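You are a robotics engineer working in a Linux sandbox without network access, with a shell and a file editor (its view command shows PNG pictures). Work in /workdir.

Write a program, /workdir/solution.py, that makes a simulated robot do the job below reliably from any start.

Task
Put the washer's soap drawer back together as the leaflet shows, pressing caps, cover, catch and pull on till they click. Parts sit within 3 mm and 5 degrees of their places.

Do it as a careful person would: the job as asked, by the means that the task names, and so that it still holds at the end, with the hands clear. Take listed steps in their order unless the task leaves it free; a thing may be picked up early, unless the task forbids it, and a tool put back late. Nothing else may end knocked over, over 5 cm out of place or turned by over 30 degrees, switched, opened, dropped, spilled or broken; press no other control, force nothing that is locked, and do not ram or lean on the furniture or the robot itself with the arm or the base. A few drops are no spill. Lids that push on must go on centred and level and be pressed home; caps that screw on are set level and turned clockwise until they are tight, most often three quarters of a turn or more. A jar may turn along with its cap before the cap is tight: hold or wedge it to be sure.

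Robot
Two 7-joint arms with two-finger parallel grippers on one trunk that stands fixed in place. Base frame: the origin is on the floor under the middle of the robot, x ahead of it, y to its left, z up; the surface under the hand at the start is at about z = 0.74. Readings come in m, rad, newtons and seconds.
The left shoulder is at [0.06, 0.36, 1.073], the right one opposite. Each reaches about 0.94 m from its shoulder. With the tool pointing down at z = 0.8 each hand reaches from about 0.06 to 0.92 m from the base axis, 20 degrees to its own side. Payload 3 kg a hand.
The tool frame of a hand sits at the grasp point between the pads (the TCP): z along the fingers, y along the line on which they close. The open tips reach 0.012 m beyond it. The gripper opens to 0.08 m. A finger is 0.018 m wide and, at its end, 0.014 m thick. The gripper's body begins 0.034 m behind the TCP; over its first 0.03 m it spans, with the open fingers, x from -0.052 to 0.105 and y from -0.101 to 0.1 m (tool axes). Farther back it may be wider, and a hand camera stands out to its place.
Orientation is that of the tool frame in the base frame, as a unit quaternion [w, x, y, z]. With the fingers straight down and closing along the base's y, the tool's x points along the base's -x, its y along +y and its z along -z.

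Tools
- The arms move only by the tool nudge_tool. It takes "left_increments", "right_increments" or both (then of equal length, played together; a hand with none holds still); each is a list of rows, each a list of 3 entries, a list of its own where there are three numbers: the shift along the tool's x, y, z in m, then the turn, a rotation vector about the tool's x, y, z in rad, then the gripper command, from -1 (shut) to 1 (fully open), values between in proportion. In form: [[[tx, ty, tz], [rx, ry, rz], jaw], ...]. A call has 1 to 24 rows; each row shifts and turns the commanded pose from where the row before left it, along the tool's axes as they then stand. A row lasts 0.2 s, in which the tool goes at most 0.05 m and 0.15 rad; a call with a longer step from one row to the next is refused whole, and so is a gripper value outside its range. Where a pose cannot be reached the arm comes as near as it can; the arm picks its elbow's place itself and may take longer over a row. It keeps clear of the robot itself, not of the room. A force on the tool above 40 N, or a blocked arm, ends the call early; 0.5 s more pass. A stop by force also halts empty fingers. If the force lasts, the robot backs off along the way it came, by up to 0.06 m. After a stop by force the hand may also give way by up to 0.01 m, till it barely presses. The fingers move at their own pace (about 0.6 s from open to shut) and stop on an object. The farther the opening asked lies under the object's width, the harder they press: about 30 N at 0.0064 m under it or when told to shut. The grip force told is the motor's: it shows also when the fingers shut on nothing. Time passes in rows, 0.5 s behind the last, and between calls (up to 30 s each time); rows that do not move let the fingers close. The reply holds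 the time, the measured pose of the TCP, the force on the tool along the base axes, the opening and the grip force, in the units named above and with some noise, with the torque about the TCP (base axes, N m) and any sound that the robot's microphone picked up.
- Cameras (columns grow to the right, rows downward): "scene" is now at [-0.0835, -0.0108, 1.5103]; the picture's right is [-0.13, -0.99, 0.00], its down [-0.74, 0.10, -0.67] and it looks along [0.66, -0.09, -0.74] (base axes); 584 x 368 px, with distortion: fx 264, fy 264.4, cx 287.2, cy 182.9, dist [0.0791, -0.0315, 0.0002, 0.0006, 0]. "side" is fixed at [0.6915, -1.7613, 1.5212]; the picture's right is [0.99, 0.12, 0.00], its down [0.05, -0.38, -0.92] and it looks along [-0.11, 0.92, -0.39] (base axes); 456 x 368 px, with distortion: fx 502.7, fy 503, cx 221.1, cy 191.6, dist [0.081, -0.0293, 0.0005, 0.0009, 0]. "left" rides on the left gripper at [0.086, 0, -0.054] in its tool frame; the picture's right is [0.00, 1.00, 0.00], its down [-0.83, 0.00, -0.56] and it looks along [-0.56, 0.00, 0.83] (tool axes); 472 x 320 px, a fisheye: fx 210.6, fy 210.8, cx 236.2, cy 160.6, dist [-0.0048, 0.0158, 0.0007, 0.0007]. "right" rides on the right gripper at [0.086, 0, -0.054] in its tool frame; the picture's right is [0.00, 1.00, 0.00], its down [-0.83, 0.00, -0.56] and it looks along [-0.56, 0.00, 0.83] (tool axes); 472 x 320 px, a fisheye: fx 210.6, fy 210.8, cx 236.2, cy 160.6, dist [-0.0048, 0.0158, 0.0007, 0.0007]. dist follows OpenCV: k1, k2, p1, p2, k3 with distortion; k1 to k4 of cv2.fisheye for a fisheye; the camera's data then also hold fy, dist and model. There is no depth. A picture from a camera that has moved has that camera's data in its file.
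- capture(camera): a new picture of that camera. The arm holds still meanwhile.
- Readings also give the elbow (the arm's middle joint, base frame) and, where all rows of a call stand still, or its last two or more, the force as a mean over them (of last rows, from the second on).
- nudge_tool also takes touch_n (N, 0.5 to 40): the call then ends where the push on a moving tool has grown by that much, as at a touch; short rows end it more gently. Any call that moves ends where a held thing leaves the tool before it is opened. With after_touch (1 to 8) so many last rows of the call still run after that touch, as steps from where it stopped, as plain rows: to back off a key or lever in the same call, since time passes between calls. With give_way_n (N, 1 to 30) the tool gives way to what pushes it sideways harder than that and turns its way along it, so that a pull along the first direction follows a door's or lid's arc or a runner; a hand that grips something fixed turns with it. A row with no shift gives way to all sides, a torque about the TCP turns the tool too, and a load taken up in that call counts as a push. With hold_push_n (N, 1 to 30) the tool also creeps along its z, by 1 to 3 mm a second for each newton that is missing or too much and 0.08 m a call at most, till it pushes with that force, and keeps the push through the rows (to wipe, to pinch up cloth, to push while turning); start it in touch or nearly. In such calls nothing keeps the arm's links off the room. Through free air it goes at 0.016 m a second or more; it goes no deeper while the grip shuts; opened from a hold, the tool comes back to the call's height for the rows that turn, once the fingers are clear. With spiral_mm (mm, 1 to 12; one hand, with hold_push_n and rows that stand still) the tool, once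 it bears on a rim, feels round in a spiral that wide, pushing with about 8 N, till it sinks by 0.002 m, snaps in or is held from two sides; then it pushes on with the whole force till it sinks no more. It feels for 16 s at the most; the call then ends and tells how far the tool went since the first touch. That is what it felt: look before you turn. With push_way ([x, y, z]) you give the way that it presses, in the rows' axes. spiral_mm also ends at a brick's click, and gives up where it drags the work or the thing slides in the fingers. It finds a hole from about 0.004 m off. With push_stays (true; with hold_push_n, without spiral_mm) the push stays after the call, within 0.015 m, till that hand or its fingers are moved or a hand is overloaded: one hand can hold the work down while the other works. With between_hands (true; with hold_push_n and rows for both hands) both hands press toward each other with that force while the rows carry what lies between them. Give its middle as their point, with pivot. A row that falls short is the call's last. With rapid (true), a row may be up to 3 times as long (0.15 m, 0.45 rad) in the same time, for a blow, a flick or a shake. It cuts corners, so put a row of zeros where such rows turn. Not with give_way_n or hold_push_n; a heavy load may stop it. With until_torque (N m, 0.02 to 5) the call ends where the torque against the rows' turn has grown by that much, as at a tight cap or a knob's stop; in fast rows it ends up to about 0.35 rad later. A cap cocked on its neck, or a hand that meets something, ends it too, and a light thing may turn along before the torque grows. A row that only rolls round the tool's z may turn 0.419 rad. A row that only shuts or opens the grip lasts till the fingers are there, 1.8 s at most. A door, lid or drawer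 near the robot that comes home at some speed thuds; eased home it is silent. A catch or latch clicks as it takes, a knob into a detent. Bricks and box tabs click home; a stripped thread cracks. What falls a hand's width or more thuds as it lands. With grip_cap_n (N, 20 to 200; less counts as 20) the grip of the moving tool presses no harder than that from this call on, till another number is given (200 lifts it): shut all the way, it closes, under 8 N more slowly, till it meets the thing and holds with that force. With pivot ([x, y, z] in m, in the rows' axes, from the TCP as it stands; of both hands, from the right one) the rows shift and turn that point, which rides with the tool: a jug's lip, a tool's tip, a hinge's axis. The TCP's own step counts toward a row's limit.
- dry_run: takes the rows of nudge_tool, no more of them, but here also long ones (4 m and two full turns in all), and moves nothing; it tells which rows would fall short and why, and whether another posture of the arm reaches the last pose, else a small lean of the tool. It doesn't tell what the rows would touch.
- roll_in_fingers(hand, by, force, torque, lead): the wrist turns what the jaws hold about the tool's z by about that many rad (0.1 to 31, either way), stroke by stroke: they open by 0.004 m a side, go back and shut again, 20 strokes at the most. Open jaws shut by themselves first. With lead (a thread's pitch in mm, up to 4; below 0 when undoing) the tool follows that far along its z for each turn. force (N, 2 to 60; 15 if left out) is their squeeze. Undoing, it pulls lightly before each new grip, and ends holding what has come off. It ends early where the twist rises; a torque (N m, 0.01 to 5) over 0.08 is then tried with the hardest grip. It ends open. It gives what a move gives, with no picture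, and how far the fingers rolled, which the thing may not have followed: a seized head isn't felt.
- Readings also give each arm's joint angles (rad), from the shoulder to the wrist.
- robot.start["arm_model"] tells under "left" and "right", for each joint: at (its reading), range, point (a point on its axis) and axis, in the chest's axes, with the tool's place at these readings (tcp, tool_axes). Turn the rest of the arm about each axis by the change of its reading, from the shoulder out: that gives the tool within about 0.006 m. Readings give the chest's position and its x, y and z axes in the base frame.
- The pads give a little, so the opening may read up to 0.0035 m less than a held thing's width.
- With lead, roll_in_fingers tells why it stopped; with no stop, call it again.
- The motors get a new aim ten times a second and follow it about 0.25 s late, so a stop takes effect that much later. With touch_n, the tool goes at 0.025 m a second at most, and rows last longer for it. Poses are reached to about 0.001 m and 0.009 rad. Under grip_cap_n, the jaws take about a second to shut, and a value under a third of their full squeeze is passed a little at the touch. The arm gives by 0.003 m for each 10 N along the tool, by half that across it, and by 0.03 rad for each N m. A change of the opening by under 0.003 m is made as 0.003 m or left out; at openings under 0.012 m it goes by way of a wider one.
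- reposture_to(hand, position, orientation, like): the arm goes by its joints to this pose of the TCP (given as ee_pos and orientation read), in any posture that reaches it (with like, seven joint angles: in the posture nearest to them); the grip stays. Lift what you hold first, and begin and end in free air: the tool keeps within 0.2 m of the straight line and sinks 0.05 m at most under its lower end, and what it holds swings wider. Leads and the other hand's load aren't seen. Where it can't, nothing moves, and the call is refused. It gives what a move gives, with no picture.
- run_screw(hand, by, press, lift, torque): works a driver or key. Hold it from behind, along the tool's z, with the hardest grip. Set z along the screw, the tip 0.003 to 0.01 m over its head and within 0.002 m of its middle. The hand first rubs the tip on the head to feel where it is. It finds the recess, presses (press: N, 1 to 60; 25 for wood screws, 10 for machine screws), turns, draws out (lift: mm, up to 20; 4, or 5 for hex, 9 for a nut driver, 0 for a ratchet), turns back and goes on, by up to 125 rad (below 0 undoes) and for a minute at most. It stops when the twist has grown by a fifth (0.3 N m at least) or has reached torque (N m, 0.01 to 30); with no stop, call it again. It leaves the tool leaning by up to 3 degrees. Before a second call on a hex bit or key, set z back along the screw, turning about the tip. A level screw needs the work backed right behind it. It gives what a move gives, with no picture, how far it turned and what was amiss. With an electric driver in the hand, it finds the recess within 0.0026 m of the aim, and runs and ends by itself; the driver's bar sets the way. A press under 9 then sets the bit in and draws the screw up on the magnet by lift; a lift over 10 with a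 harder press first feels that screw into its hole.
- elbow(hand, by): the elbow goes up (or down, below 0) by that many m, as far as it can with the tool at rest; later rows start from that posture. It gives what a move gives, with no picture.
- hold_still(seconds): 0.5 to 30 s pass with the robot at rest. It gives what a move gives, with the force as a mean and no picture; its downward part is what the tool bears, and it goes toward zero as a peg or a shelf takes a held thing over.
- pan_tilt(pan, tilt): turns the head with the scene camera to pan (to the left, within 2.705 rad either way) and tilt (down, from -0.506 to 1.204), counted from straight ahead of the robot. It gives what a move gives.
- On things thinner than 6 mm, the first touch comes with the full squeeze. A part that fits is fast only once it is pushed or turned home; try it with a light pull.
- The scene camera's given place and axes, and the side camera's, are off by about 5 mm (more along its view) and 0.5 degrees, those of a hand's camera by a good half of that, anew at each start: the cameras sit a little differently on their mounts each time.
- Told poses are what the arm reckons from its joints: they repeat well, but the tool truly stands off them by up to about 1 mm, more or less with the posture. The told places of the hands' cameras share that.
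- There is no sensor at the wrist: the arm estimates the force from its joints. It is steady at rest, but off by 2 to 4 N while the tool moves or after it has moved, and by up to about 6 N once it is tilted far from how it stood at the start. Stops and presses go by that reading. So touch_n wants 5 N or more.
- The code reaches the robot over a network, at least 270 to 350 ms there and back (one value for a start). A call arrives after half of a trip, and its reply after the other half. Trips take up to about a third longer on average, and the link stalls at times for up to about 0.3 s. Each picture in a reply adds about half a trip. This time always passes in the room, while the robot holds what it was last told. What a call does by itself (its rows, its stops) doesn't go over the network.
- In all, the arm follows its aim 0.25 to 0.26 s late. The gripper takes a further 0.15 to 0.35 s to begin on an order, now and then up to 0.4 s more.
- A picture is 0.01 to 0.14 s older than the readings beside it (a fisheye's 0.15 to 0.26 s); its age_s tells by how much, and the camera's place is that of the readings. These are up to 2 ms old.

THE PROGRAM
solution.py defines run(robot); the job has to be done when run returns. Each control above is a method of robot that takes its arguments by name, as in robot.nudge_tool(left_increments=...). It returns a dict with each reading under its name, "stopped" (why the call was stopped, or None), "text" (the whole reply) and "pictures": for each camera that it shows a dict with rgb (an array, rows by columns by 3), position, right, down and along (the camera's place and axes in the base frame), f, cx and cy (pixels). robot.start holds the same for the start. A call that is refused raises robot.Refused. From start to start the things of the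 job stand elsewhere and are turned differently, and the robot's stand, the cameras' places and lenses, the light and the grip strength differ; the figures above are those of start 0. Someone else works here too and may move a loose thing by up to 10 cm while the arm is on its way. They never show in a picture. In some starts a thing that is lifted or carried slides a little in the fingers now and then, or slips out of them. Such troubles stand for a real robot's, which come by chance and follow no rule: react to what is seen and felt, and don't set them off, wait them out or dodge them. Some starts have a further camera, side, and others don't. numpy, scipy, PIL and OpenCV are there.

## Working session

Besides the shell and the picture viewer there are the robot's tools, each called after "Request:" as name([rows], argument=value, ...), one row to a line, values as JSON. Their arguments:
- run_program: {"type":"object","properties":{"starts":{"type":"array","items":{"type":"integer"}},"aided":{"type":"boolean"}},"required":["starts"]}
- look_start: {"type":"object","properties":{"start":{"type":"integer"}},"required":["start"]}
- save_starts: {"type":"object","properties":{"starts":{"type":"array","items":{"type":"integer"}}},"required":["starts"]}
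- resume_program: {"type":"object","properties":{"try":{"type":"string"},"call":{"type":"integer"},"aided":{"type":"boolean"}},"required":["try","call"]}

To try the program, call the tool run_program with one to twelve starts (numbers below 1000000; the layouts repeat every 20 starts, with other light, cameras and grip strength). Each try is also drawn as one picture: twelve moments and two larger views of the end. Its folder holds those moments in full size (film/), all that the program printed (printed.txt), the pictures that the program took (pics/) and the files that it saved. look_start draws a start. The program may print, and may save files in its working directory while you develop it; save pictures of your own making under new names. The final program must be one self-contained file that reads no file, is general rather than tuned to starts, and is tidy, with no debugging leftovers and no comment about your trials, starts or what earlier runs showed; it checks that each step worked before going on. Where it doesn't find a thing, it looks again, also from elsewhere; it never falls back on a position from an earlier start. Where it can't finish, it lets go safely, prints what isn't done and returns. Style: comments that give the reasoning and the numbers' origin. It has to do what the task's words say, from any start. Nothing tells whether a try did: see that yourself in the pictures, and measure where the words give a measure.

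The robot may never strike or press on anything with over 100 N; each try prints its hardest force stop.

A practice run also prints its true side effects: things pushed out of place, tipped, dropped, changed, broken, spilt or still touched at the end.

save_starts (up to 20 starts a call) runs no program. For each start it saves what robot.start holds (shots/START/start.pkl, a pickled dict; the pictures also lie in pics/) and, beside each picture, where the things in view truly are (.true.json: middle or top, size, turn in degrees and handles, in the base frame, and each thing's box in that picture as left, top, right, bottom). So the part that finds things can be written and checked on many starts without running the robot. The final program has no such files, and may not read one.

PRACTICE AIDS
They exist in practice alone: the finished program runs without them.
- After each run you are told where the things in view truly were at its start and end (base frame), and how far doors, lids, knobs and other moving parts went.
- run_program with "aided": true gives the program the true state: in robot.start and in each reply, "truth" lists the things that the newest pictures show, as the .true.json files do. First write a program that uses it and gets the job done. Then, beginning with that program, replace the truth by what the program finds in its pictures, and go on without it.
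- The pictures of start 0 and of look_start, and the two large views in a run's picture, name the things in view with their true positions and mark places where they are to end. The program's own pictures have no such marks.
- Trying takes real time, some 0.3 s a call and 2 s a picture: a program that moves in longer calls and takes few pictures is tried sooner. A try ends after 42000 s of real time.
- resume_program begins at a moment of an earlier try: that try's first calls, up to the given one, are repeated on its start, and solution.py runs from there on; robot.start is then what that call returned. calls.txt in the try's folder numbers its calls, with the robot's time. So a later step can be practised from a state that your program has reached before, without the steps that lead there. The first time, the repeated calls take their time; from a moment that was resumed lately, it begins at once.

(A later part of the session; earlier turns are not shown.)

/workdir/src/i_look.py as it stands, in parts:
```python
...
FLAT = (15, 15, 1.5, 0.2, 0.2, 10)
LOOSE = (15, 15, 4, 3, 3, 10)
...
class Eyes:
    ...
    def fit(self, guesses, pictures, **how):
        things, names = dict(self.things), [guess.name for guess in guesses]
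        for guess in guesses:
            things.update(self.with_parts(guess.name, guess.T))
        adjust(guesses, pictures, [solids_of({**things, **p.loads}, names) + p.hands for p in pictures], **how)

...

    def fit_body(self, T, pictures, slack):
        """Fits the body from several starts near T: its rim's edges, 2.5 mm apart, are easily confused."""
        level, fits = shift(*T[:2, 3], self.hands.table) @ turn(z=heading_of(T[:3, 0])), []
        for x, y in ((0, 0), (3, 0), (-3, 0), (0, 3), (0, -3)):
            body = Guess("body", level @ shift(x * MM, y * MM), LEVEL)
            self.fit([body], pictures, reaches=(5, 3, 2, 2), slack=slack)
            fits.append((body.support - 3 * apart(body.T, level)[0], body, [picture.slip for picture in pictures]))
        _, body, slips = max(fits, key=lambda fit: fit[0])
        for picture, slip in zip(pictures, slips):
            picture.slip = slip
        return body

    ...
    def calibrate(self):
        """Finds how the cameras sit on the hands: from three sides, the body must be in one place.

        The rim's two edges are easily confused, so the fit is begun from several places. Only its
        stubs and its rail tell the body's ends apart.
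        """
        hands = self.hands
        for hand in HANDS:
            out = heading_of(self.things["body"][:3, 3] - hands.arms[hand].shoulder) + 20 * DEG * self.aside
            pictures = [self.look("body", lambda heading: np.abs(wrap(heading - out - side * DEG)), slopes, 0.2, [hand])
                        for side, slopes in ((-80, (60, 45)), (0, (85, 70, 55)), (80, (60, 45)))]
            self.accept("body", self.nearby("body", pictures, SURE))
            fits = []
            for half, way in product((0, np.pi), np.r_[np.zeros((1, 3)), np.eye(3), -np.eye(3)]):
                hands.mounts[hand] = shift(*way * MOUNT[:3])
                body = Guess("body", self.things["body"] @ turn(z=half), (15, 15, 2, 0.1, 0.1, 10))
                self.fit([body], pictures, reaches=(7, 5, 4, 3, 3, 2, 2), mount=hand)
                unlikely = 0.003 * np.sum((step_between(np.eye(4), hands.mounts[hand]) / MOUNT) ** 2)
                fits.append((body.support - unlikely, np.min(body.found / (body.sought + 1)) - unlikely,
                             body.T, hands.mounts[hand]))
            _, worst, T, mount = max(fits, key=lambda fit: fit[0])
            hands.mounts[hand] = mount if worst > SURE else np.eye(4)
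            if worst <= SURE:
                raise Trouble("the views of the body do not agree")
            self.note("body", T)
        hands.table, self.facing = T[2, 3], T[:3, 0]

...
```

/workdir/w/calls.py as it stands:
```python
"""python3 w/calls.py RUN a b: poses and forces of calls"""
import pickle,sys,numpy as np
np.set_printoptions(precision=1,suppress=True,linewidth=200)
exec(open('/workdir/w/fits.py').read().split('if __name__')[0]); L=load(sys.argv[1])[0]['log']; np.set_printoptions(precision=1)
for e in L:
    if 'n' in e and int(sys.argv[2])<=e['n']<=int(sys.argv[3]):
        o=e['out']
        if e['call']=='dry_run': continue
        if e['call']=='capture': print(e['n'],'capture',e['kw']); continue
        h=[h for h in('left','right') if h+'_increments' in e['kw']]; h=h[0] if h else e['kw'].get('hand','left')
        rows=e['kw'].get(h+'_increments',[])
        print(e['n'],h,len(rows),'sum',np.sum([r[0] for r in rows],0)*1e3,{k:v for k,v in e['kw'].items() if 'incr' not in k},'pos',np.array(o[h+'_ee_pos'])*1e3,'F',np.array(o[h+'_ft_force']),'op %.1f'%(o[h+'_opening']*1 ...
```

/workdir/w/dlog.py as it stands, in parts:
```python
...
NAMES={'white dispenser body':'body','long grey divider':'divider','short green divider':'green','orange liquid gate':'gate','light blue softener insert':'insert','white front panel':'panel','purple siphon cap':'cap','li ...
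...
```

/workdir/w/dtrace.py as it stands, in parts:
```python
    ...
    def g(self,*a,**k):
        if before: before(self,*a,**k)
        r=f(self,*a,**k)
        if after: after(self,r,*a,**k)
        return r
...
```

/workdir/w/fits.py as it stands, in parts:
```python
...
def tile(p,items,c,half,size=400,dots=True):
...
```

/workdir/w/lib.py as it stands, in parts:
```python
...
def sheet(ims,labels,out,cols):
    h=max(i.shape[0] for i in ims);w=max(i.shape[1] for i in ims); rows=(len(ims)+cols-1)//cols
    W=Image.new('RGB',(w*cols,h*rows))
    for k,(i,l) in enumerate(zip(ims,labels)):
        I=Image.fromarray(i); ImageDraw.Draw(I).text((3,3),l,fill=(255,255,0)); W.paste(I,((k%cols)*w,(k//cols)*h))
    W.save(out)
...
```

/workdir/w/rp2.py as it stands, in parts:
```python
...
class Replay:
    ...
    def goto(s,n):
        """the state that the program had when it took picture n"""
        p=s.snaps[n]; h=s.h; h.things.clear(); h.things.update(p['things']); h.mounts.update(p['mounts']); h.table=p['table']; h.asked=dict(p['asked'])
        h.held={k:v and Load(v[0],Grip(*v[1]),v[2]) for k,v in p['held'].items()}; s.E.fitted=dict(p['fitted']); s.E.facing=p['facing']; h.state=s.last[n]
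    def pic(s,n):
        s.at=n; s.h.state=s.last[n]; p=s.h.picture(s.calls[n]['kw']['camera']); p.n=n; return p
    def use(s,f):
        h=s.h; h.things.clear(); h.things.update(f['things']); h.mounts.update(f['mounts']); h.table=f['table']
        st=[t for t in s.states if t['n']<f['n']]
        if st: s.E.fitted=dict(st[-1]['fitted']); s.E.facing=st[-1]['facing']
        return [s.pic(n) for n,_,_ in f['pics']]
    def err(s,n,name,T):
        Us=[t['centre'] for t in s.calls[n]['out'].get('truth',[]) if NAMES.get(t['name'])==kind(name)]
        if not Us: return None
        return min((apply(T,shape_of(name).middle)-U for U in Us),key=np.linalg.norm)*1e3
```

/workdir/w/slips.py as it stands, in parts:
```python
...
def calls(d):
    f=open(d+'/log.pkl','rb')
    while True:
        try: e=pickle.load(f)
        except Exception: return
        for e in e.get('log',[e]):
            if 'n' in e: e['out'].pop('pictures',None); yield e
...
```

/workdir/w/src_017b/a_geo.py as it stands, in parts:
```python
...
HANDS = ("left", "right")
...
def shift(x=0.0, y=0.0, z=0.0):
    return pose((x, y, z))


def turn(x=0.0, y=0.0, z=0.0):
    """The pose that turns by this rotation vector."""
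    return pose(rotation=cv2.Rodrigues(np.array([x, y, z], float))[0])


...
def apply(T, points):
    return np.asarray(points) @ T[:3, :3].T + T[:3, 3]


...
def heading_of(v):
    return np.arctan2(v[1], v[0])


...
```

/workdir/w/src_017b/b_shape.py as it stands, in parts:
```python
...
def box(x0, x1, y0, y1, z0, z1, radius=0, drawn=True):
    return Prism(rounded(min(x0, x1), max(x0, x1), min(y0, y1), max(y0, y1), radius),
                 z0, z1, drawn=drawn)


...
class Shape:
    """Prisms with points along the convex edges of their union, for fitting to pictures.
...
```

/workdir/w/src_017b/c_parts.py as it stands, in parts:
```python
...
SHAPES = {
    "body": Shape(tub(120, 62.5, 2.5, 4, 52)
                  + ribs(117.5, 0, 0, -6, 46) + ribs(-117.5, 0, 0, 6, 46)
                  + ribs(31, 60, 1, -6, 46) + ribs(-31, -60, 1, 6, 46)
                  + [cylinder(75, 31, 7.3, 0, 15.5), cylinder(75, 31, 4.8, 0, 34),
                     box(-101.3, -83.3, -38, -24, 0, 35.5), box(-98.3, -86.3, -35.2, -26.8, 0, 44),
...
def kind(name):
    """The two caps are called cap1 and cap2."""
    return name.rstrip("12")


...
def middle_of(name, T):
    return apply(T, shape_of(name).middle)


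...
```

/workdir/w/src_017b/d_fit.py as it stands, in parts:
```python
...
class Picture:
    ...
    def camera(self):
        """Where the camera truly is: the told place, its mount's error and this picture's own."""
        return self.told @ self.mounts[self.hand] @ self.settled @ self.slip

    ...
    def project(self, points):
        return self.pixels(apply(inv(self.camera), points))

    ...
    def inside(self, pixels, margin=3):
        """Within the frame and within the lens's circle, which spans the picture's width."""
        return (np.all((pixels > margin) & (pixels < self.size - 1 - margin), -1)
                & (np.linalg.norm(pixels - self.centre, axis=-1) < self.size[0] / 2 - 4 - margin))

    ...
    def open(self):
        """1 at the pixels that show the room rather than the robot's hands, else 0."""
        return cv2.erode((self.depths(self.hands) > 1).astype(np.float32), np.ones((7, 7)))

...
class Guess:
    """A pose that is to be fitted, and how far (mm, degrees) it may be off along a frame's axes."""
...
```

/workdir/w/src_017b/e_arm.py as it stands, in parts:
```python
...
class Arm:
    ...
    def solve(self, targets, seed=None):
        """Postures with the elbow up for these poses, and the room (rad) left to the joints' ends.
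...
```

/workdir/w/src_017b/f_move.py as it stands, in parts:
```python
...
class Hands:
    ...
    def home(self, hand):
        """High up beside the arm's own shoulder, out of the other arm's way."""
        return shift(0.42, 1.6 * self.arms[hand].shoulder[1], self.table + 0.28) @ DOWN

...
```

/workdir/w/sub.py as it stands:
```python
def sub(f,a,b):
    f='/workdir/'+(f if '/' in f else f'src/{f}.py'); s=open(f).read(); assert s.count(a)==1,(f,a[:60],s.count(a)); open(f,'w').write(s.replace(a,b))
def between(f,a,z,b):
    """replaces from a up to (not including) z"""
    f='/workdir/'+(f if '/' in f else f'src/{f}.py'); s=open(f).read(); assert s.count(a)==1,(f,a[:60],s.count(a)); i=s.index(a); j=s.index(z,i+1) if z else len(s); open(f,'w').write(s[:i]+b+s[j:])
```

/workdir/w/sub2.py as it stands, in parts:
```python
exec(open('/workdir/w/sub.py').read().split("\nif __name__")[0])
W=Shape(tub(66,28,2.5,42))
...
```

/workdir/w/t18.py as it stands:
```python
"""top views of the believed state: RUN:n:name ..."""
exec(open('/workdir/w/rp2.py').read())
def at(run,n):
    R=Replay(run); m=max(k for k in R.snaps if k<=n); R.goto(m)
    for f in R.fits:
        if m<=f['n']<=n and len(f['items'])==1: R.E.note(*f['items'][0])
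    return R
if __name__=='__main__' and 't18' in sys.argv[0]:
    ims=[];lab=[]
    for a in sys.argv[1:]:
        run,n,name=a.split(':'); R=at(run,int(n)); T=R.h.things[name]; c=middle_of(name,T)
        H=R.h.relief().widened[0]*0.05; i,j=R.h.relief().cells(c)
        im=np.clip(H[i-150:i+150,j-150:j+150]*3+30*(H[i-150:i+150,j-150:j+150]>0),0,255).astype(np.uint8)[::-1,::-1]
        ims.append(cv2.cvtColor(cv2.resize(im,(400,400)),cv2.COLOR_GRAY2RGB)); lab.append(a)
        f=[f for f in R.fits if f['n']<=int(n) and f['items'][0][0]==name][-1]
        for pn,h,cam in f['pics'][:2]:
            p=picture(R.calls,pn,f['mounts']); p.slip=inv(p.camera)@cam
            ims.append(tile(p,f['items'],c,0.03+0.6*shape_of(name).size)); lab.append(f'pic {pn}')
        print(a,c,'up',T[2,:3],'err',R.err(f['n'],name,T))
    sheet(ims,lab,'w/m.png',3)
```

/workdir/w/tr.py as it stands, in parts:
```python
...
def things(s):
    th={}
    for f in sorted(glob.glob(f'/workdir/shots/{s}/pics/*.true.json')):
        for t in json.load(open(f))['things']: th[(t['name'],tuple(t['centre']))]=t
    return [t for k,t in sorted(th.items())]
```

```bash
cd /workdir && grep -E "^ *\[(1[6-8][0-9]|3[0-7][0-9]|5[1-3][0-9])\]" runs/018_start184/out.txt | grep -v "in fingers\|survey" | cut -c1-170 | head -32; python3 w/calls.py 018_start184 179 184 | cut -c1-200; python3 w/t18.py 018_start184:173:gate 018_start187:152:green 018_start184:532:insert | cut -c1-150
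```

```text
[160] TROUBLE the part slipped out of the fingers in heed<<genexpr><play<jaws
  [167] locate body 0.00/0.00 moved 0.8 up [-0.  0.  1.] err [ 1.2 -1.2 -0.5]
  [167] locate gate 0.97/0.64 moved 59.1 up [-1.    0.01 -0.  ] err [0.3 0.  3.2]
  [173] locate gate 0.86/0.55 moved 0.8 up [-1. -0. -0.] err [0.5 0.7 3.5]
[173] pick gate
  [178] pick fit gate moved [ 0.2 -0.2 -0.6 -0.  -0.1  0. ] sup [0.94] [318] err [-0.   0.4  3.3]
  [182] sink left -0.3 xy [-0.3 -0.2] 
  [184] close False 79.7 of 60.0
[184] TROUBLE the grasp missed in pick<advance<fit_part<_go_on
  [310] locate body 0.00/0.00 moved 2.0 up [-0.  0.  1.] err [ 2.7  0.1 -2.2]
  [310] locate gate 0.92/0.57 moved 4.4 up [-1. -0.  0.] err [ 1.1  1.1 -1.6]
[310] pick gate
  [315] pick fit gate moved [ 0.4 -0.3 -0.2  0.  -0.   0.1] sup [0.95] [314] err [ 1.   0.8 -2. ]
  [319] sink left 1.1 xy [-0.5  0.7] stop
  [321] close True 58.6 of 60.0
[322] CARRY gate right pitch 0>0 table askew False width 60 open 80 t=892
  [327] sink left 2.3 xy [0.7 0.3] stop
  [336] locate gate 0.87/0.53 moved 2.1 up [-1.   -0.01 -0.  ] err [ 0.7  0.9 -2.1]
[336] pick gate
  [343] pick fit gate moved [-4.4  1.1 -1.6  0.2  0.2 -0.2] sup [0.9] [326] err [-0.3 -0.7  2.2]
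  [347] sink left -0.5 xy [0.5 0.3] 
  [348] close True 58.6 of 60.0
[349] CARRY gate left pitch -1>0 table askew False width 60 open 80 t=998
  [354] sink left 4.2 xy [0.2 0.2] stop
  [363] locate gate 0.92/0.56 moved 5.9 up [-1. -0.  0.] err [-0.2 -0.9  2.9]
[363] pick gate
  [371] pick fit gate moved [ 2.7  0.8  5.5 -0.3  2.7 -0.3] sup [0.66] [270] err [ 4.1  2.7 -1.3]
  [375] sink left 5.5 xy [0.1 0.3] stop
[375] TROUBLE the fingers met something in pick<advance<fit_part<_go_on
  [512] sink left 0.1 xy [0.1 0. ] 
  [513] close True 4.1 of 3.2
[514] CARRY insert right pitch 0>0 seat askew False width 3 open 27 t=1377
179 left 1 sum [-0.2 -0.4 -0.3] {} pos [647.3 158.9 774.5] F [-0.4  0.4  1.9] op 79.7  
180 left 1 sum [-0.4 -0.4  4.8] {'touch_n': 6} pos [646.9 157.9 770.7] F [-0.3  0.   1.2] op 79.7  
181 left 2 sum [0.5 0.2 5.9] {'touch_n': 6} pos [647.  158.9 764.8] F [-0.5  1.2  2. ] op 79.7  
182 left 3 sum [-0.5 -0.1  8. ] {'touch_n': 6} pos [646.7 158.2 756.5] F [-0.3  1.7  0.9] op 79.7  
183 left 1 sum [0. 0. 0.] {} pos [646.7 158.3 756.5] F [-0.3  1.6  0.8] op 0.0  
184 left 1 sum [0. 0. 0.] {} pos [646.7 158.3 756.5] F [-0.3  1.6  1. ] op 79.7  
018_start184:173:gate [0.65 0.16 0.75] up [-1. -0. -0.] err [0.52 0.7  3.53]
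018_start187:152:green [0.72 0.27 0.75] up [ 1.   -0.02  0.01] err [ 0.09 -0.24  2.64]
018_start184:532:insert [ 0.63 -0.13  0.76] up [-0. -0.  1.] err [ 1.21  1.69 -3.57]
```

View /workdir/w/m.png

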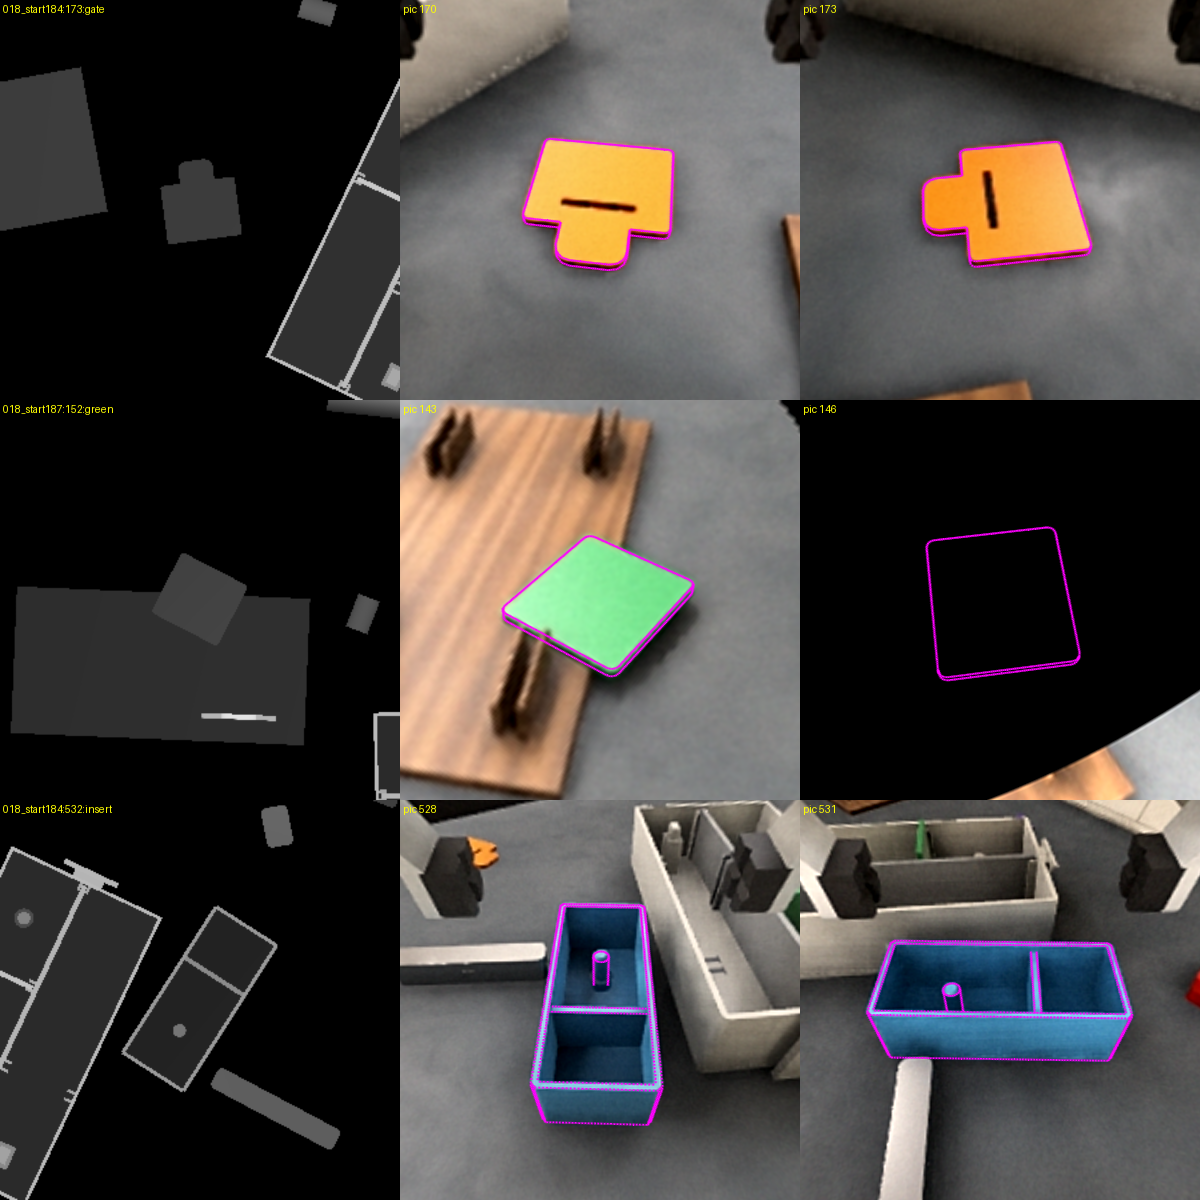

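```bash
cd /workdir && grep -h "mounts" runs/018_start*/out.txt runs/016_start*/out.txt | cut -c1-150; grep -E "^ *\[(53[0-9])\]" runs/018_start184/out.txt | cut -c1-170; cat > /tmp/d2.py <<'EOF'
exec(open('/workdir/w/rp2.py').read())
hold=[box(x-12,x+12,y+s*2.2,y+s*5.2,6,22) for x in(60,-60) for y in(35,-35) for s in(1,-1)]
SHAPES['rack']=Shape([box(-110,110,-55,55,0,6)]+hold,'orange')
ims=[]
for run in('018_start187','018_start186','018_start182'):
    R=Replay(run); ns=[n for n in sorted(R.snaps) if 'rack' in R.snaps[n]['things'] and n<200]
    best=[]
    for n in ns:
        R.goto(n); p=R.pic(n); T=R.h.things['rack']; c=T[:3,3]
        if p.inside(p.project(apply(T,SHAPES['rack'].corners))).all(): best.append((np.linalg.norm(p.camera[:3,3]-c),n))
    for _,n in sorted(best)[:2]:
        R.goto(n); p=R.pic(n); T=R.h.things['rack']; g=Guess('rack',T,FLAT); R.E.fit([g],[p],reaches=(5,3,2,2)); ims.append(tile(p,[('rack',g.T)],T[:3,3],0.125))
sheet(ims,['']*len(ims),'w/m.png',3)
EOF
python3 /tmp/d2.py
```

```text
  mounts [-0.29  0.52 -3.79 -0.33 -0.15 -0.18] [ 2.26 -3.53 -1.96 -0.5  -0.32  0.85] table 0.7403
  mounts [ 2.71 -3.28 -3.52 -0.2  -0.14  0.23] [ 2.13  0.    6.4  -0.58 -0.17  0.77] table 0.7409
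  mounts [-1.29  0.71  0.59 -0.26 -0.03  0.1 ] [ 3.55  2.18 -2.53 -0.01  0.07 -0.22] table 0.7372
  mounts [ 2.19  2.1  -2.86 -0.07  0.07  0.13] [ 0.29 -0.99 -1.29 -0.11  0.13 -0.22] table 0.7387
  mounts [ 0.49 -1.24  3.35  0.   -0.   -0.24] [ 3.42  0.85 -0.15 -0.38  0.26  0.17] table 0.7403
  mounts [-2.91 -2.49 -1.98 -0.24 -0.02 -0.18] [-0.36  0.58  2.23 -0.12  0.33  0.74] table 0.7407
  mounts [ 0.74 -0.43  1.93 -0.31  0.17 -0.02] [ 0.51 -1.2  -0.94 -0.16  0.11  0.41] table 0.7406
  mounts [ 4.71  0.62 -0.71 -0.07 -0.23 -0.51] [-2.1  -0.12  0.41 -0.33  0.33  0.32] table 0.7413
  mounts [ 1.89 -0.14 -5.02 -0.25 -0.54 -0.18] [-1.02 -0.44  6.53 -0.31  0.19  0.43] table 0.7413
  mounts [ 0.92  0.83 -0.43 -0.2   0.26  0.22] [ 2.51  0.9  -2.84  0.08  0.08 -0.15] table 0.7395
  mounts [-2.66 -2.29  0.91 -0.31  0.    0.48] [-1.25 -0.12  0.03 -0.08  0.08  0.01] table 0.7400
  mounts [ 1.74 -1.49 -1.24  0.09 -0.04 -0.14] [ 1.26  2.74 -1.33 -0.25 -0.03  0.14] table 0.7409
  mounts [ 0.33  1.42 -2.43 -0.11 -0.04 -0.26] [ 1.73  1.83 -1.71 -0.21  0.06  0.41] table 0.7401
  mounts [ 2.49  1.55 -3.55 -0.13  0.25 -0.3 ] [ 2.83 -1.66 -1.04  0.18  0.23  0.37] table 0.7402
  mounts [ 0.49  0.6  -3.8  -0.21 -0.28  0.41] [-0.06 -1.82  2.17 -0.1   0.16 -0.15] table 0.7407
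  mounts [ 0.57  2.43  0.8   0.11  0.02 -0.29] [ 2.48 -0.56 -0.36 -0.13 -0.01  0.39] table 0.7400
  mounts [ 0.53 -0.43 -0.93 -0.06 -0.13  0.32] [-1.1  -0.33  5.68 -0.2   0.04 -0.01] table 0.7415
  mounts [ 1.82 -2.88 -4.09 -0.29 -0.11 -0.08] [ 1.06 -0.18 -0.48  0.18  0.08  0.23] table 0.7398
  mounts [-0.76 -3.02 -0.2  -0.02 -0.14 -0.22] [-1.71 -0.82 -2.21 -0.36 -0.15 -0.02] table 0.7398
  [531] locate body 0.00/0.00 moved 0.2 up [-0.  0.  1.] err [ 0.8  1.8 -2.7]
  [531] locate insert 0.92/0.89 moved 0.7 up [-0. -0.  1.] err [ 1.2  1.7 -3.6]
[531] pick insert
  [538] pick fit insert moved [ 0.4 -3.  -0.   0.1  0.3 -1.2] sup [0.18] [585] err [-0.  -1.2 -3.6]
[538] TROUBLE the insert has been moved in pick<advance<fit_part<_go_on
```

View /workdir/w/m.png

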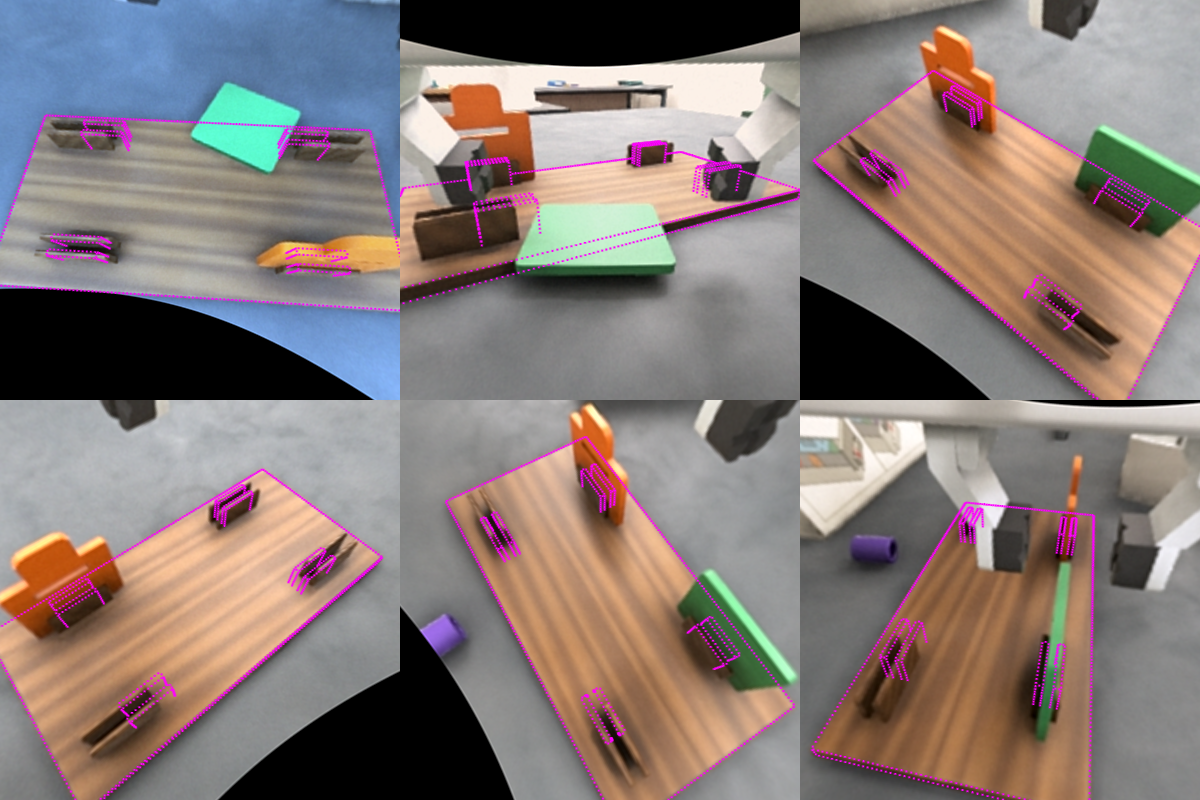

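```bash
cd /workdir && sed -n 22,80p src/g_find.py; grep -n "MOUNT" src/d_fit.py; sed -n '/^def adjust/,$p' src/d_fit.py
```

```text
        weight = cv2.remap(picture.open, pixels, None, cv2.INTER_LINEAR) * np.maximum(sight[..., 2], 0)
        weight /= np.linalg.norm(sight, axis=-1) ** 3          # as many pixels as it spends on the spot
        total, weights = total + weight * layers, weights + weight
    return total / (weights + 2)


def top_of(shape, rest):
    """The uppermost face of a part's block as it rests: its middle, and its half sides as vectors."""
    lo, hi = shape.block
    sides = rest[:3, :3] * (hi - lo) / 2
    up = np.argmax(np.abs(rest[2, :3]))
    return apply(rest, (lo + hi) / 2) + sides[:, up] * np.sign(sides[2, up]), np.delete(sides, up, 1).T[:, :2]


def rectangle_scores(layers, halves, yaw):
    """How well a rectangle (half sides in cells), turned by yaw, fits a plan view at each cell.

    The sides count by the root of their evidence, so that four faint ones beat one strong line.
    """
    span = int(np.hypot(*layers.shape[1:]))
    M = cv2.getRotationMatrix2D((layers.shape[2] / 2, layers.shape[1] / 2), -yaw / DEG, 1)
    M[:, 2] += (span - np.array(layers.shape[:0:-1])) / 2
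    layers = np.tensordot(turn(x=-yaw)[:3, :3].astype(np.float32), layers, 1)
    colour, *slopes = (cv2.warpAffine(layer, M, (span, span)) for layer in layers)
    cells = np.rint(halves).astype(int)
    score = cv2.blur(colour, tuple(2 * cells[::-1] - 1))
    for axis, slope in enumerate(slopes):
        length = 2 * cells[1 - axis] + 1
        mean = cv2.blur(slope, (length, 1) if axis == 0 else (1, length))
        for side in (1, -1):
            share = 0.5 * np.sqrt(cells[1 - axis]) / np.sqrt(cells).sum()
            score += share * np.sqrt(np.maximum(side * np.roll(mean, side * cells[axis], axis), 0))
    return cv2.warpAffine(score, M, layers.shape[:0:-1], flags=cv2.WARP_INVERSE_MAP | cv2.INTER_LINEAR)


def proposals(name, rest, pictures, area, relief, count):
    """The poses in which a resting part's top best fits the pictures, within an area (two corners)."""
    shape = shape_of(name)
    middle, sides = top_of(shape, rest)
    halves = np.linalg.norm(sides, axis=1)
    grain = np.clip(halves.min() / 6, 1.7 * MM, 4 * MM)
    halves = np.maximum(halves / grain, 1)
    reach = int(np.hypot(*halves)) + 2
    (x0, y0), (x1, y1) = np.array(area) + np.array([[-reach], [reach]]) * grain
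    grid = np.moveaxis(np.mgrid[x0:x1:grain, y0:y1:grain, :1], 0, -1)[:, :, 0] + [0, 0, middle[2]]
    # What other things already account for is no evidence.
    layers = np.hstack([plan_view(pictures, shape.tone, strip, grain / (3 * MM)) * (relief.above(strip, 3) > 0.5 * MM)
                        for strip in np.array_split(grid, 1 + grid.size // 200000)]).astype(np.float32)
    best, yaws = np.zeros((2, *grid.shape[:2]))
    for yaw in np.linspace(0, np.pi, 8 + int(1.5 * reach), endpoint=False):
        score = rectangle_scores(layers, halves, yaw)
        yaws[score > best] = yaw - heading_of(sides[0])
        best = np.maximum(best, score)
    peaks = np.argwhere((best == ndimage.maximum_filter(best, 7 + int(halves.min()))) & (best > 0))
    peaks = peaks[np.all((peaks >= reach) & (peaks < np.array(best.shape) - reach), 1)]
    alike = abs(rest[2, 2]) > 0.99 and len(twins(name)) > 1
    return [shift(*grid[i, j, :2]) @ turn(z=yaws[i, j] + half) @ shift(*-middle[:2]) @ rest
            for i, j in sorted(peaks, key=lambda peak: -best[tuple(peak)])[:count]
            for half in ((0,) if alike else (0, np.pi))]
12:MOUNT = np.array([3 * MM, 3 * MM, 5 * MM, 0.4 * DEG, 0.4 * DEG, 0.4 * DEG])
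292:        pull(size - 6, np.diag(1 / MOUNT),
def adjust(guesses, pictures, blockers, reaches=(8, 5, 3, 2, 2), slack=None, mount=None):
    """Fits poses to the edges in pictures by reweighted least squares.

    blockers lists for each picture the other (shape, pose) that may hide something. Each picture's
    camera may shift by its slack (mm); with mount, that hand's camera is calibrated as well.
    """
    first = 6 * len(guesses)
    size = first + 6 * len(pictures) + 6
    slack = [0.2] * len(pictures) if slack is None else slack
    for picture in pictures:
        picture.slip = np.eye(4)
    for reach in reaches:
        H, g = np.zeros((size, size)), np.zeros(size)

        def pull(at, root, off):
            H[at:at + 6, at:at + 6] += root.T @ root
            g[at:at + 6] -= root.T @ root @ off

        for i, guess in enumerate(guesses):
            pull(6 * i, guess.root, step_between(guess.prior, guess.T))
            guess.edges = [(np.zeros((0, 4)), np.zeros(0))] * len(pictures)
            rest = [(b.shape, b.T) for b in guesses if b is not guess]
            for j, picture in enumerate(pictures):
                outline = Outline(guess.shape, guess.T, picture, rest + blockers[j])
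                if len(outline) < 4:
                    continue
                targets, normals, contrast = outline.measure(guess.T, reach)
                miss, of_shape, of_camera = edge_rows(outline, guess.T, targets, normals)
                weight = edge_weights(miss, contrast, reach)
                J = np.zeros((len(miss), size))
                J[:, 6 * i:6 * i + 6], J[:, first + 6 * j:first + 6 * j + 6] = of_shape, of_camera
                J[:, -6:] = of_camera * (picture.hand == mount)
                H += J.T @ (J * weight[:, None])
                g += J.T @ (weight * miss)
                guess.edges[j] = marks(targets, normals), weight
        for j, picture in enumerate(pictures):
            pull(first + 6 * j, np.diag(np.repeat([1 / MM, 5 / DEG], 3)) / slack[j],
                 step_between(np.eye(4), picture.slip))
        mounts = pictures[0].mounts
        pull(size - 6, np.diag(1 / MOUNT),
             step_between(np.eye(4), mounts.get(mount, np.eye(4))))
        steps = np.linalg.solve(H, g).reshape(-1, 6)
        for guess, step in zip(guesses, steps):
            guess.T = nudged(guess.T, step)
        for picture, step in zip(pictures, steps[len(guesses):]):
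            picture.slip = nudged(picture.slip, step)
        if mount:
            mounts[mount] = nudged(mounts[mount], steps[-1])
```

```bash
cd /workdir && cat > w/t20.py <<'EOF'
"""replays the calibration and rates it by free fits of loose parts: TAG part/of"""
exec(open('/workdir/w/rp2.py').read())
import glob,os
runs=sorted(os.path.basename(d) for d in glob.glob('/workdir/runs/01[678]_start*'))
if os.environ.get('ONLY'): runs=[r for r in runs if r.split('start')[1] in os.environ['ONLY'].split()]
for run in runs[int(sys.argv[1])::2]:
    R=Replay(run); cal=[f for f in R.fits if f['items'][0][0]=='body' and len(f['pics'])==3]
    ns=list(dict.fromkeys(p[0] for f in cal for p in f['pics']))[-6:]
    logged=R.snaps[max(R.snaps)]['mounts']; out=run[9:]
    R.goto(ns[0]); R.h.mounts.update({h:np.eye(4) for h in HANDS}); Q=list(ns); R.E.look=lambda *a,**k:R.pic(Q.pop(0))
    try: R.E.calibrate()
    except Trouble: print(run,'TROUBLE'); continue
    new=dict(R.h.mounts); table=R.h.table
    F=[f for f in R.fits if f['items'][0][0] in('divider','insert','cover','catch','panel','pull','green','gate') and len(f['pics'])==2 and len(f['items'])==1 and f['pics'][0][1]==f['pics'][1][1] and f['pics'][0][0]!=f['pics'][1][0]][:14]
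    for M in (logged,new):
        E={h:[] for h in HANDS}
        for f in F:
            name,T=f['items'][0]; f['mounts']=M; P=R.use(f); g=Guess(name,T,LOOSE); R.E.fit([g],P,reaches=(5,3,2,2),slack=[0.3,0.3])
            e=R.err(f['n'],name,g.T)
            if e is not None and g.support>0.7 and T[2,2]>0.99: E[P[0].hand].append(e)
        out+=' |'+''.join(' %s xy %.1f z %+.1f'%(h[0],np.median(np.hypot(*np.array(E[h])[:,:2].T)),np.median(np.array(E[h])[:,2])) if E[h] else ' -' for h in HANDS)
    print(out,'table %.4f'%table,flush=True)
EOF
cat > /tmp/e.py <<'EOF'
exec(open('/workdir/w/sub.py').read())
sub('i_look','''                body = Guess("body", self.things["body"] @ turn(z=half), (15, 15, 2, 0.1, 0.1, 10))''','''                body = Guess("body", level @ turn(z=half), (15, 15, 0.3, 0.1, 0.1, 10))''')
sub('i_look','''            fits = []
            for half, way''','''            fits, level = [], self.levelled(self.things["body"])
            for half, way''')
sub('i_look','''        level, fits = shift(*T[:2, 3], self.hands.table) @ turn(z=heading_of(T[:3, 0])), []''','''        level, fits = self.levelled(T), []''')
sub('i_look','''    def fit_body(self''','''    def levelled(self, T):
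        return shift(*T[:2, 3], self.hands.table) @ turn(z=heading_of(T[:3, 0]))

    def fit_body(self''')
EOF
python3 /tmp/e.py; (timeout 560 python3 w/t20.py 0 > /tmp/a.txt 2>&1 & timeout 560 python3 w/t20.py 1 > /tmp/b.txt 2>&1; wait); sort /tmp/a.txt /tmp/b.txt | cut -c1-150
```

```text
141 | l xy 1.8 z +0.5 r xy 1.8 z +0.8 | l xy 1.8 z +0.1 r xy 1.7 z -0.3 table 0.7401
144 | l xy 0.7 z -1.7 r xy 2.0 z -0.9 | l xy 0.7 z -0.4 r xy 2.0 z -0.4 table 0.7401
146 | l xy 0.7 z +1.2 r xy 1.3 z -1.2 | l xy 0.8 z +0.5 r xy 1.3 z -1.2 table 0.7400
147 | l xy 0.9 z +0.3 r xy 2.7 z +0.3 | l xy 0.9 z -0.2 r xy 2.6 z -0.4 table 0.7402
149 | l xy 1.7 z -0.4 r xy 2.3 z -0.4 | l xy 1.7 z -0.1 r xy 2.3 z -0.4 table 0.7400
151 | l xy 1.4 z +1.8 r xy 1.6 z +0.1 | l xy 1.4 z +0.4 r xy 1.6 z -0.1 table 0.7400
152 | l xy 0.5 z +1.7 r xy 2.6 z +0.4 | l xy 0.5 z +0.4 r xy 2.6 z -0.2 table 0.7400
154 | l xy 1.0 z -0.1 r xy 1.5 z -0.8 | l xy 1.0 z -0.7 r xy 1.5 z -0.8 table 0.7400
155 | l xy 0.9 z -0.4 r xy 2.6 z +0.9 | l xy 0.9 z +0.2 r xy 2.7 z -0.3 table 0.7401
157 | l xy 1.4 z +0.6 r xy 1.1 z -0.1 | l xy 1.4 z +0.2 r xy 1.1 z +0.0 table 0.7400
158 | l xy 1.1 z +0.4 r xy 2.0 z +0.3 | l xy 1.0 z -0.3 r xy 2.0 z +0.4 table 0.7400
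160 | l xy 1.2 z +0.4 r xy 0.8 z -1.0 | l xy 1.2 z +0.2 r xy 0.7 z -0.5 table 0.7400
163 | l xy 1.1 z -0.3 r xy 2.0 z +0.1 | l xy 1.1 z -0.4 r xy 2.0 z -0.4 table 0.7401
165 | l xy 0.9 z +0.5 r xy 1.3 z -1.0 | l xy 0.8 z -0.3 r xy 1.2 z -0.7 table 0.7400
168 | l xy 0.6 z +0.6 r xy 0.9 z +0.5 | l xy 0.5 z -0.5 r xy 0.9 z -0.3 table 0.7401
170 | l xy 1.8 z +0.9 r xy 1.5 z -1.1 | l xy 1.7 z +0.1 r xy 1.4 z -0.4 table 0.7400
173 | l xy 0.7 z +0.6 r xy 0.9 z +0.6 | l xy 0.7 z -0.0 r xy 0.8 z -0.1 table 0.7401
176 | l xy 0.9 z -0.2 r xy 1.7 z +0.4 | l xy 0.9 z -0.4 r xy 1.5 z -0.5 table 0.7402
179 | l xy 1.2 z -0.4 r xy 2.0 z +0.4 | l xy 1.2 z -0.2 r xy 2.1 z -0.2 table 0.7401
181 | l xy 0.9 z +0.3 r xy 2.4 z -1.1 | l xy 1.0 z +0.3 r xy 2.4 z -0.9 table 0.7401
182 | l xy 0.5 z -0.6 r xy 1.3 z +0.6 | l xy 0.6 z -0.1 r xy 1.3 z -0.2 table 0.7400
184 | l xy 1.0 z +2.3 r xy 2.0 z -3.1 | l xy 1.0 z +0.2 r xy 1.7 z -0.7 table 0.7400
186 | l xy 0.8 z +0.5 r xy 2.2 z -2.3 | l xy 0.8 z +0.0 r xy 2.0 z -1.1 table 0.7400
187 | l xy 0.2 z +0.8 r xy 0.6 z -0.6 | l xy 0.3 z +0.1 r xy 0.7 z -0.9 table 0.7400
189 | l xy 1.4 z -2.5 r xy 1.9 z +0.4 | l xy 1.5 z -0.6 r xy 1.8 z -0.1 table 0.7401
191 | l xy 1.4 z +0.1 r xy 1.6 z +0.1 | l xy 1.2 z -0.4 r xy 1.5 z -0.3 table 0.7401
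194 | l xy 0.7 z +1.1 r xy 2.0 z +0.4 | l xy 0.7 z +0.6 r xy 2.1 z -0.7 table 0.7402
```

```bash
cd /workdir && grep -E "^ *\[(5[23][0-9]|540|96[0-9]|98[0-4])\]" runs/018_start189/out.txt | cut -c1-170 | head -9; python3 w/calls.py 018_start189 533 540 | cut -c1-200; grep -E "^ *\[(96[4-9]|97[0-9]|98[0-2])\]" runs/018_start182/out.txt | cut -c1-330;  cat > /tmp/d2.py <<'EOF'
exec(open('/workdir/w/rp2.py').read())
R=Replay('018_start182')
for n in range(964,985):
    e=R.calls[n]
    if e['call']=='nudge_tool' and 'left_increments' in e['kw'] or e['call']=='elbow': o=e['out']; print(n,e['call'],np.round(o['left_joint angles'],2),np.round(o['left_ee_pos'],2),np.round(o['left_elbow'],2))
print(R.h.arms['left'].range.T)
import glob
for d in glob.glob('/workdir/runs/018*'):
    R=Replay(d.split('/')[-1])
    for n,e in R.calls.items():
        if e['call']=='elbow': h=e['kw']['hand']; print(d[-3:],n,round(e['kw']['by'],2),round(e['out'][h+'_elbow'][2]-R.last[n-1][h+'_elbow'][2],2),end='; ')
EOF
python3 /tmp/d2.py; python3 w/fits.py 018_start189 538 >/dev/null
```

```text
  [523] pick fit insert moved [ 1.7 -0.2 -0.5  0.1  0.2  0.5] sup [1.] [161] err [-1.9 -2.4 -0.1]
  [527] sink left 0.7 xy [-0.2  0.4] 
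  [528] close True 41.0 of 42.0
[529] CARRY insert right pitch 0>-13 pass askew False width 42 open 66 t=1368
  [538] in fingers 0.72 off nominal [-1.9  0.8 -0.2  1.   0.7  0.3] err [-0.1 -2.4 -0.7]
  [538] hand_over fit insert moved [-2.1 -0.8 -1.9  0.4  0.5  0.9] sup [0.77 0.72] [146 483] err [-2.7 -3.5 -0.9]
[540] TROUBLE the other hand missed the part in hand_over<advance<fit_part<_go_on
  [960] locate panel 0.95/0.65 moved 2.6 up [-0.  0.  1.] err [-0.9 -1.2  0.4]
[960] pick panel
534 left 15 sum [  38.3 -376.7  285. ] {} pos [587.3  97.7 981.5] F [-0.8  1.3  1.4] op 23.2  
535 left 0 sum 0.0 {'hand': 'left', 'by': 0.0901790881996265} pos [587.1  97.3 981.9] F [-1.3 -0.5  0.8] op 23.2  
536 left 5 sum [-1.2  1.  55.7] {} pos [563.3  48.2 971. ] F [-0.2  0.   2.7] op 23.2  
537 capture {'camera': 'right'}
538 capture {'camera': 'left'}
539 left 2 sum [ 1.3  2.8 13.5] {} pos [555.9  37.4 970.1] F [-0.7  0.1  1.4] op 23.2  
540 left 8 sum [ 0.4  0.1 35.7] {'touch_n': 6} pos [545.   11.6 964.4] F [1.1 1.4 0.7] op 23.5 stopped in row 8 (left hand): the force on the tool changed  
[964] CARRY pull right pitch -1>0 pass askew False width 20 open 44 t=2318
  [972] in fingers 0.84 off nominal [ 0.1 -1.  -0.8 -0.4 -1.3  0.4] err [-0.9 -0.8  0.3]
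  [972] hand_over fit pull moved [-0.3  1.3 -1.3  0.  -0.3  0.5] sup [0.85 0.9 ] [183 136] err [ 0.5 -2.   0.1]
  [975] close True 16.0 of 17.0
[980] CARRY pull left pitch 0>0 seat askew False width 17 open 37 t=2379
  [981] dry left hand would fall short: row 13, 14, 15, 16, 17, 18 (row 13: joint 1 at its end (1 is at the shoulder); short by 0.004 m and 0.017 rad; another pos
  [982] SHORT ['left hand out of reach, approached as far as the arm can: row 8 (row 8: joint 1 at its end (1 is at the shoulder); short by 0.023 m and 0.105 rad)']
967 nudge_tool [ 0.41 -0.54 -0.93  2.54 -0.5   1.01 -0.15] [0.42 0.58 1.02] [-0.02  0.47  1.37]
969 nudge_tool [ 1.73 -0.77 -1.34  2.71  0.2   0.14 -0.52] [0.47 0.1  1.01] [0.17 0.55 1.31]
970 nudge_tool [ 2.03 -0.77 -1.54  2.65  0.23 -0.01 -0.55] [0.48 0.06 0.98] [0.23 0.52 1.3 ]
973 nudge_tool [ 2.09 -0.78 -1.59  2.62  0.22 -0.01 -0.56] [0.48 0.05 0.97] [0.24 0.51 1.3 ]
974 nudge_tool [ 2.26 -0.79 -1.7   2.56  0.24 -0.06 -0.56] [0.49 0.02 0.95] [0.27 0.49 1.29]
975 nudge_tool [ 2.26 -0.79 -1.7   2.57  0.24 -0.07 -0.56] [0.49 0.02 0.95] [0.27 0.49 1.29]
982 nudge_tool [ 2.86 -1.52 -1.62  1.89 -1.33  1.24  0.97] [ 0.42 -0.16  0.89] [0.39 0.37 1.09]
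983 elbow [ 2.86 -1.52 -1.62  1.89 -1.33  1.23  0.97] [ 0.42 -0.16  0.89] [0.39 0.37 1.09]
984 nudge_tool [ 2.86 -1.52 -1.62  1.89 -1.33  1.23  0.97] [ 0.42 -0.16  0.89] [0.39 0.37 1.09]
[[-2.86 -1.73 -2.86  0.55 -2.86 -0.58 -3.65]
 [ 2.86  1.73  2.86  3.04  2.86  3.12  2.08]]
191 381 0.15 0.14; 194 235 0.11 0.11; 194 483 0.12 0.08; 194 529 0.25 0.23; 194 577 0.26 0.24; 194 604 0.15 0.0; 194 610 0.16 0.05; 194 614 0.12 0.0; 194 618 0.22 0.02; 194 622 0.23 0.23; 194 717 0.1 0.1; 194 738 0.11 0.11; 189 163 0.26 0.25; 189 376 0.1 0.08; 189 535 0.09 0.09; 189 570 0.12 0.11; 189 783 0.11 0.11; 187 291 0.09 0.08; 187 313 0.14 0.13; 187 530 0.15 0.14; 181 856 0.09 0.09; 181 957 0.12 0.03; 181 971 0.11 0.1; 181 984 0.14 0.13; 182 893 0.18 0.14; 182 983 0.2 0.0; 182 987 0.2 0.0; 182 991 0.27 0.26; 182 1050 0.12 0.09; 184 246 0.11 0.1; 184 505 0.1 0.09; 184 662 0.16 0.16; 184 692 0.09 0.09; 184 919 0.11 0.11; 184 951 0.09 0.08; 184 1213 0.1 0.1; 
```

View /workdir/w/m.png

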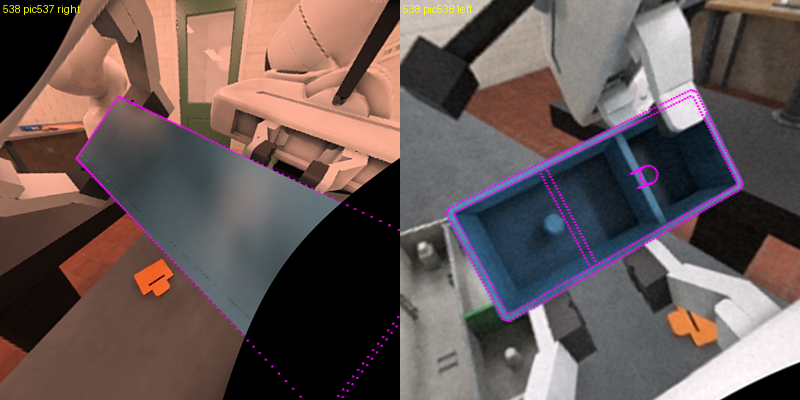

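```bash
cd /workdir && cat > /tmp/d2.py <<'EOF'
exec(open('/workdir/w/rp2.py').read())
import glob
for d in sorted(glob.glob('/workdir/runs/018*'))[:8]:
    R=Replay(d.split('/')[-1]); out=d[-3:]
    for h in HANDS:
        ns=sorted(R.last); q=np.array([R.last[n][h+'_joint angles'] for n in ns]); home=np.array([np.linalg.norm(np.array(R.last[n][h+'_ee_pos'])-R.h.home(h)[:3,3])<0.02 for n in ns])
        out+=f' {h[0]}: q3 pct {np.percentile(np.abs(q[:,2]),[50,90,100]).round(1)} home {np.percentile(np.abs(q[home,2]),[50,100]).round(1)} q1max {np.abs(q[:,0]).max():.1f}'
    print(out)
print(R.h.arms['left'].solve(R.h.home('left')))
EOF
python3 /tmp/d2.py; grep -l reposture w/*.py runs/*/calls.txt 2>/dev/null | head -3
```

```text
181 l: q3 pct [0.5 1.1 2.3] home [0.8 1.2] q1max 2.8 r: q3 pct [0.3 2.  2. ] home [0.4 2. ] q1max 2.5
182 l: q3 pct [0.5 1.6 2.4] home [0.8 2.4] q1max 2.9 r: q3 pct [0.3 1.4 2.5] home [0.3 2.1] q1max 2.7
184 l: q3 pct [0.6 1.1 2.2] home [0.6 2. ] q1max 2.9 r: q3 pct [0.9 2.4 2.7] home [0.9 2.1] q1max 2.7
186 l: q3 pct [0.3 0.6 0.9] home [0.2 0.8] q1max 1.1 r: q3 pct [0.3 0.7 1.1] home [0.3 0.5] q1max 1.1
187 l: q3 pct [0.4 0.8 2.7] home [0.7 1.2] q1max 2.8 r: q3 pct [0.7 2.3 2.3] home [1.1 2.3] q1max 2.5
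189 l: q3 pct [0.4 2.  2.3] home [0.2 2.3] q1max 2.8 r: q3 pct [0.5 1.  2.5] home [0.2 1.2] q1max 2.7
191 l: q3 pct [0.4 0.8 2.2] home [0.6 1.2] q1max 2.8 r: q3 pct [0.3 0.8 0.9] home [0.4 0.8] q1max 1.2
194 l: q3 pct [0.6 1.5 2.5] home [0.7 2.5] q1max 2.9 r: q3 pct [0.5 1.  2.4] home [0.6 2.4] q1max 2.8
(array([[-0.54, -0.32,  0.  ,  2.56,  0.  ,  0.91, -0.54]]), array([0.48]))
runs/005_start12/calls.txt
```

```bash
cd /workdir && cat > /tmp/d2.py <<'EOF'
exec(open('/workdir/w/rp2.py').read())
ims=[];lab=[]
for run,n,name,c in (('018_start182',552,'catch',(0.496,0.007,0.786)),('018_start191',366,'cap1',None),('018_start181',454,'cap1',None)):
    R=Replay(run); f=[f for f in R.fits if f['n']==n and f['items'][0][0]==name][-1]; P=R.use(f)
    c=np.array(c) if c else apply(R.h.things['insert'],(-0.02,0,0.02))
    print([ (t['centre'],t['tilt']) for t in R.calls[n]['out']['truth'] if NAMES.get(t['name'])==kind(name)], middle_of(name,f['items'][0][1]))
    for p in P[:4]: ims.append(cv2.resize(tile(p,f['items'],c,0.06),(300,300))); lab.append(f'{run[9:]} {p.n}')
m=np.vstack([np.hstack(ims[i:i+4]) for i in (0,4,8)]); cv2.imwrite('w/m.png',m[...,::-1])
EOF
python3 /tmp/d2.py
```

```text
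[([0.496, 0.008, 0.786], 109)] [0.63 0.05 0.75]
[([0.737, 0.044, 0.749], 90), ([0.589, 0.039, 0.757], 88)] [0.59 0.04 0.76]
[([0.593, 0.056, 0.757], 88), ([0.811, -0.31, 0.749], 90)] [0.59 0.06 0.76]
```

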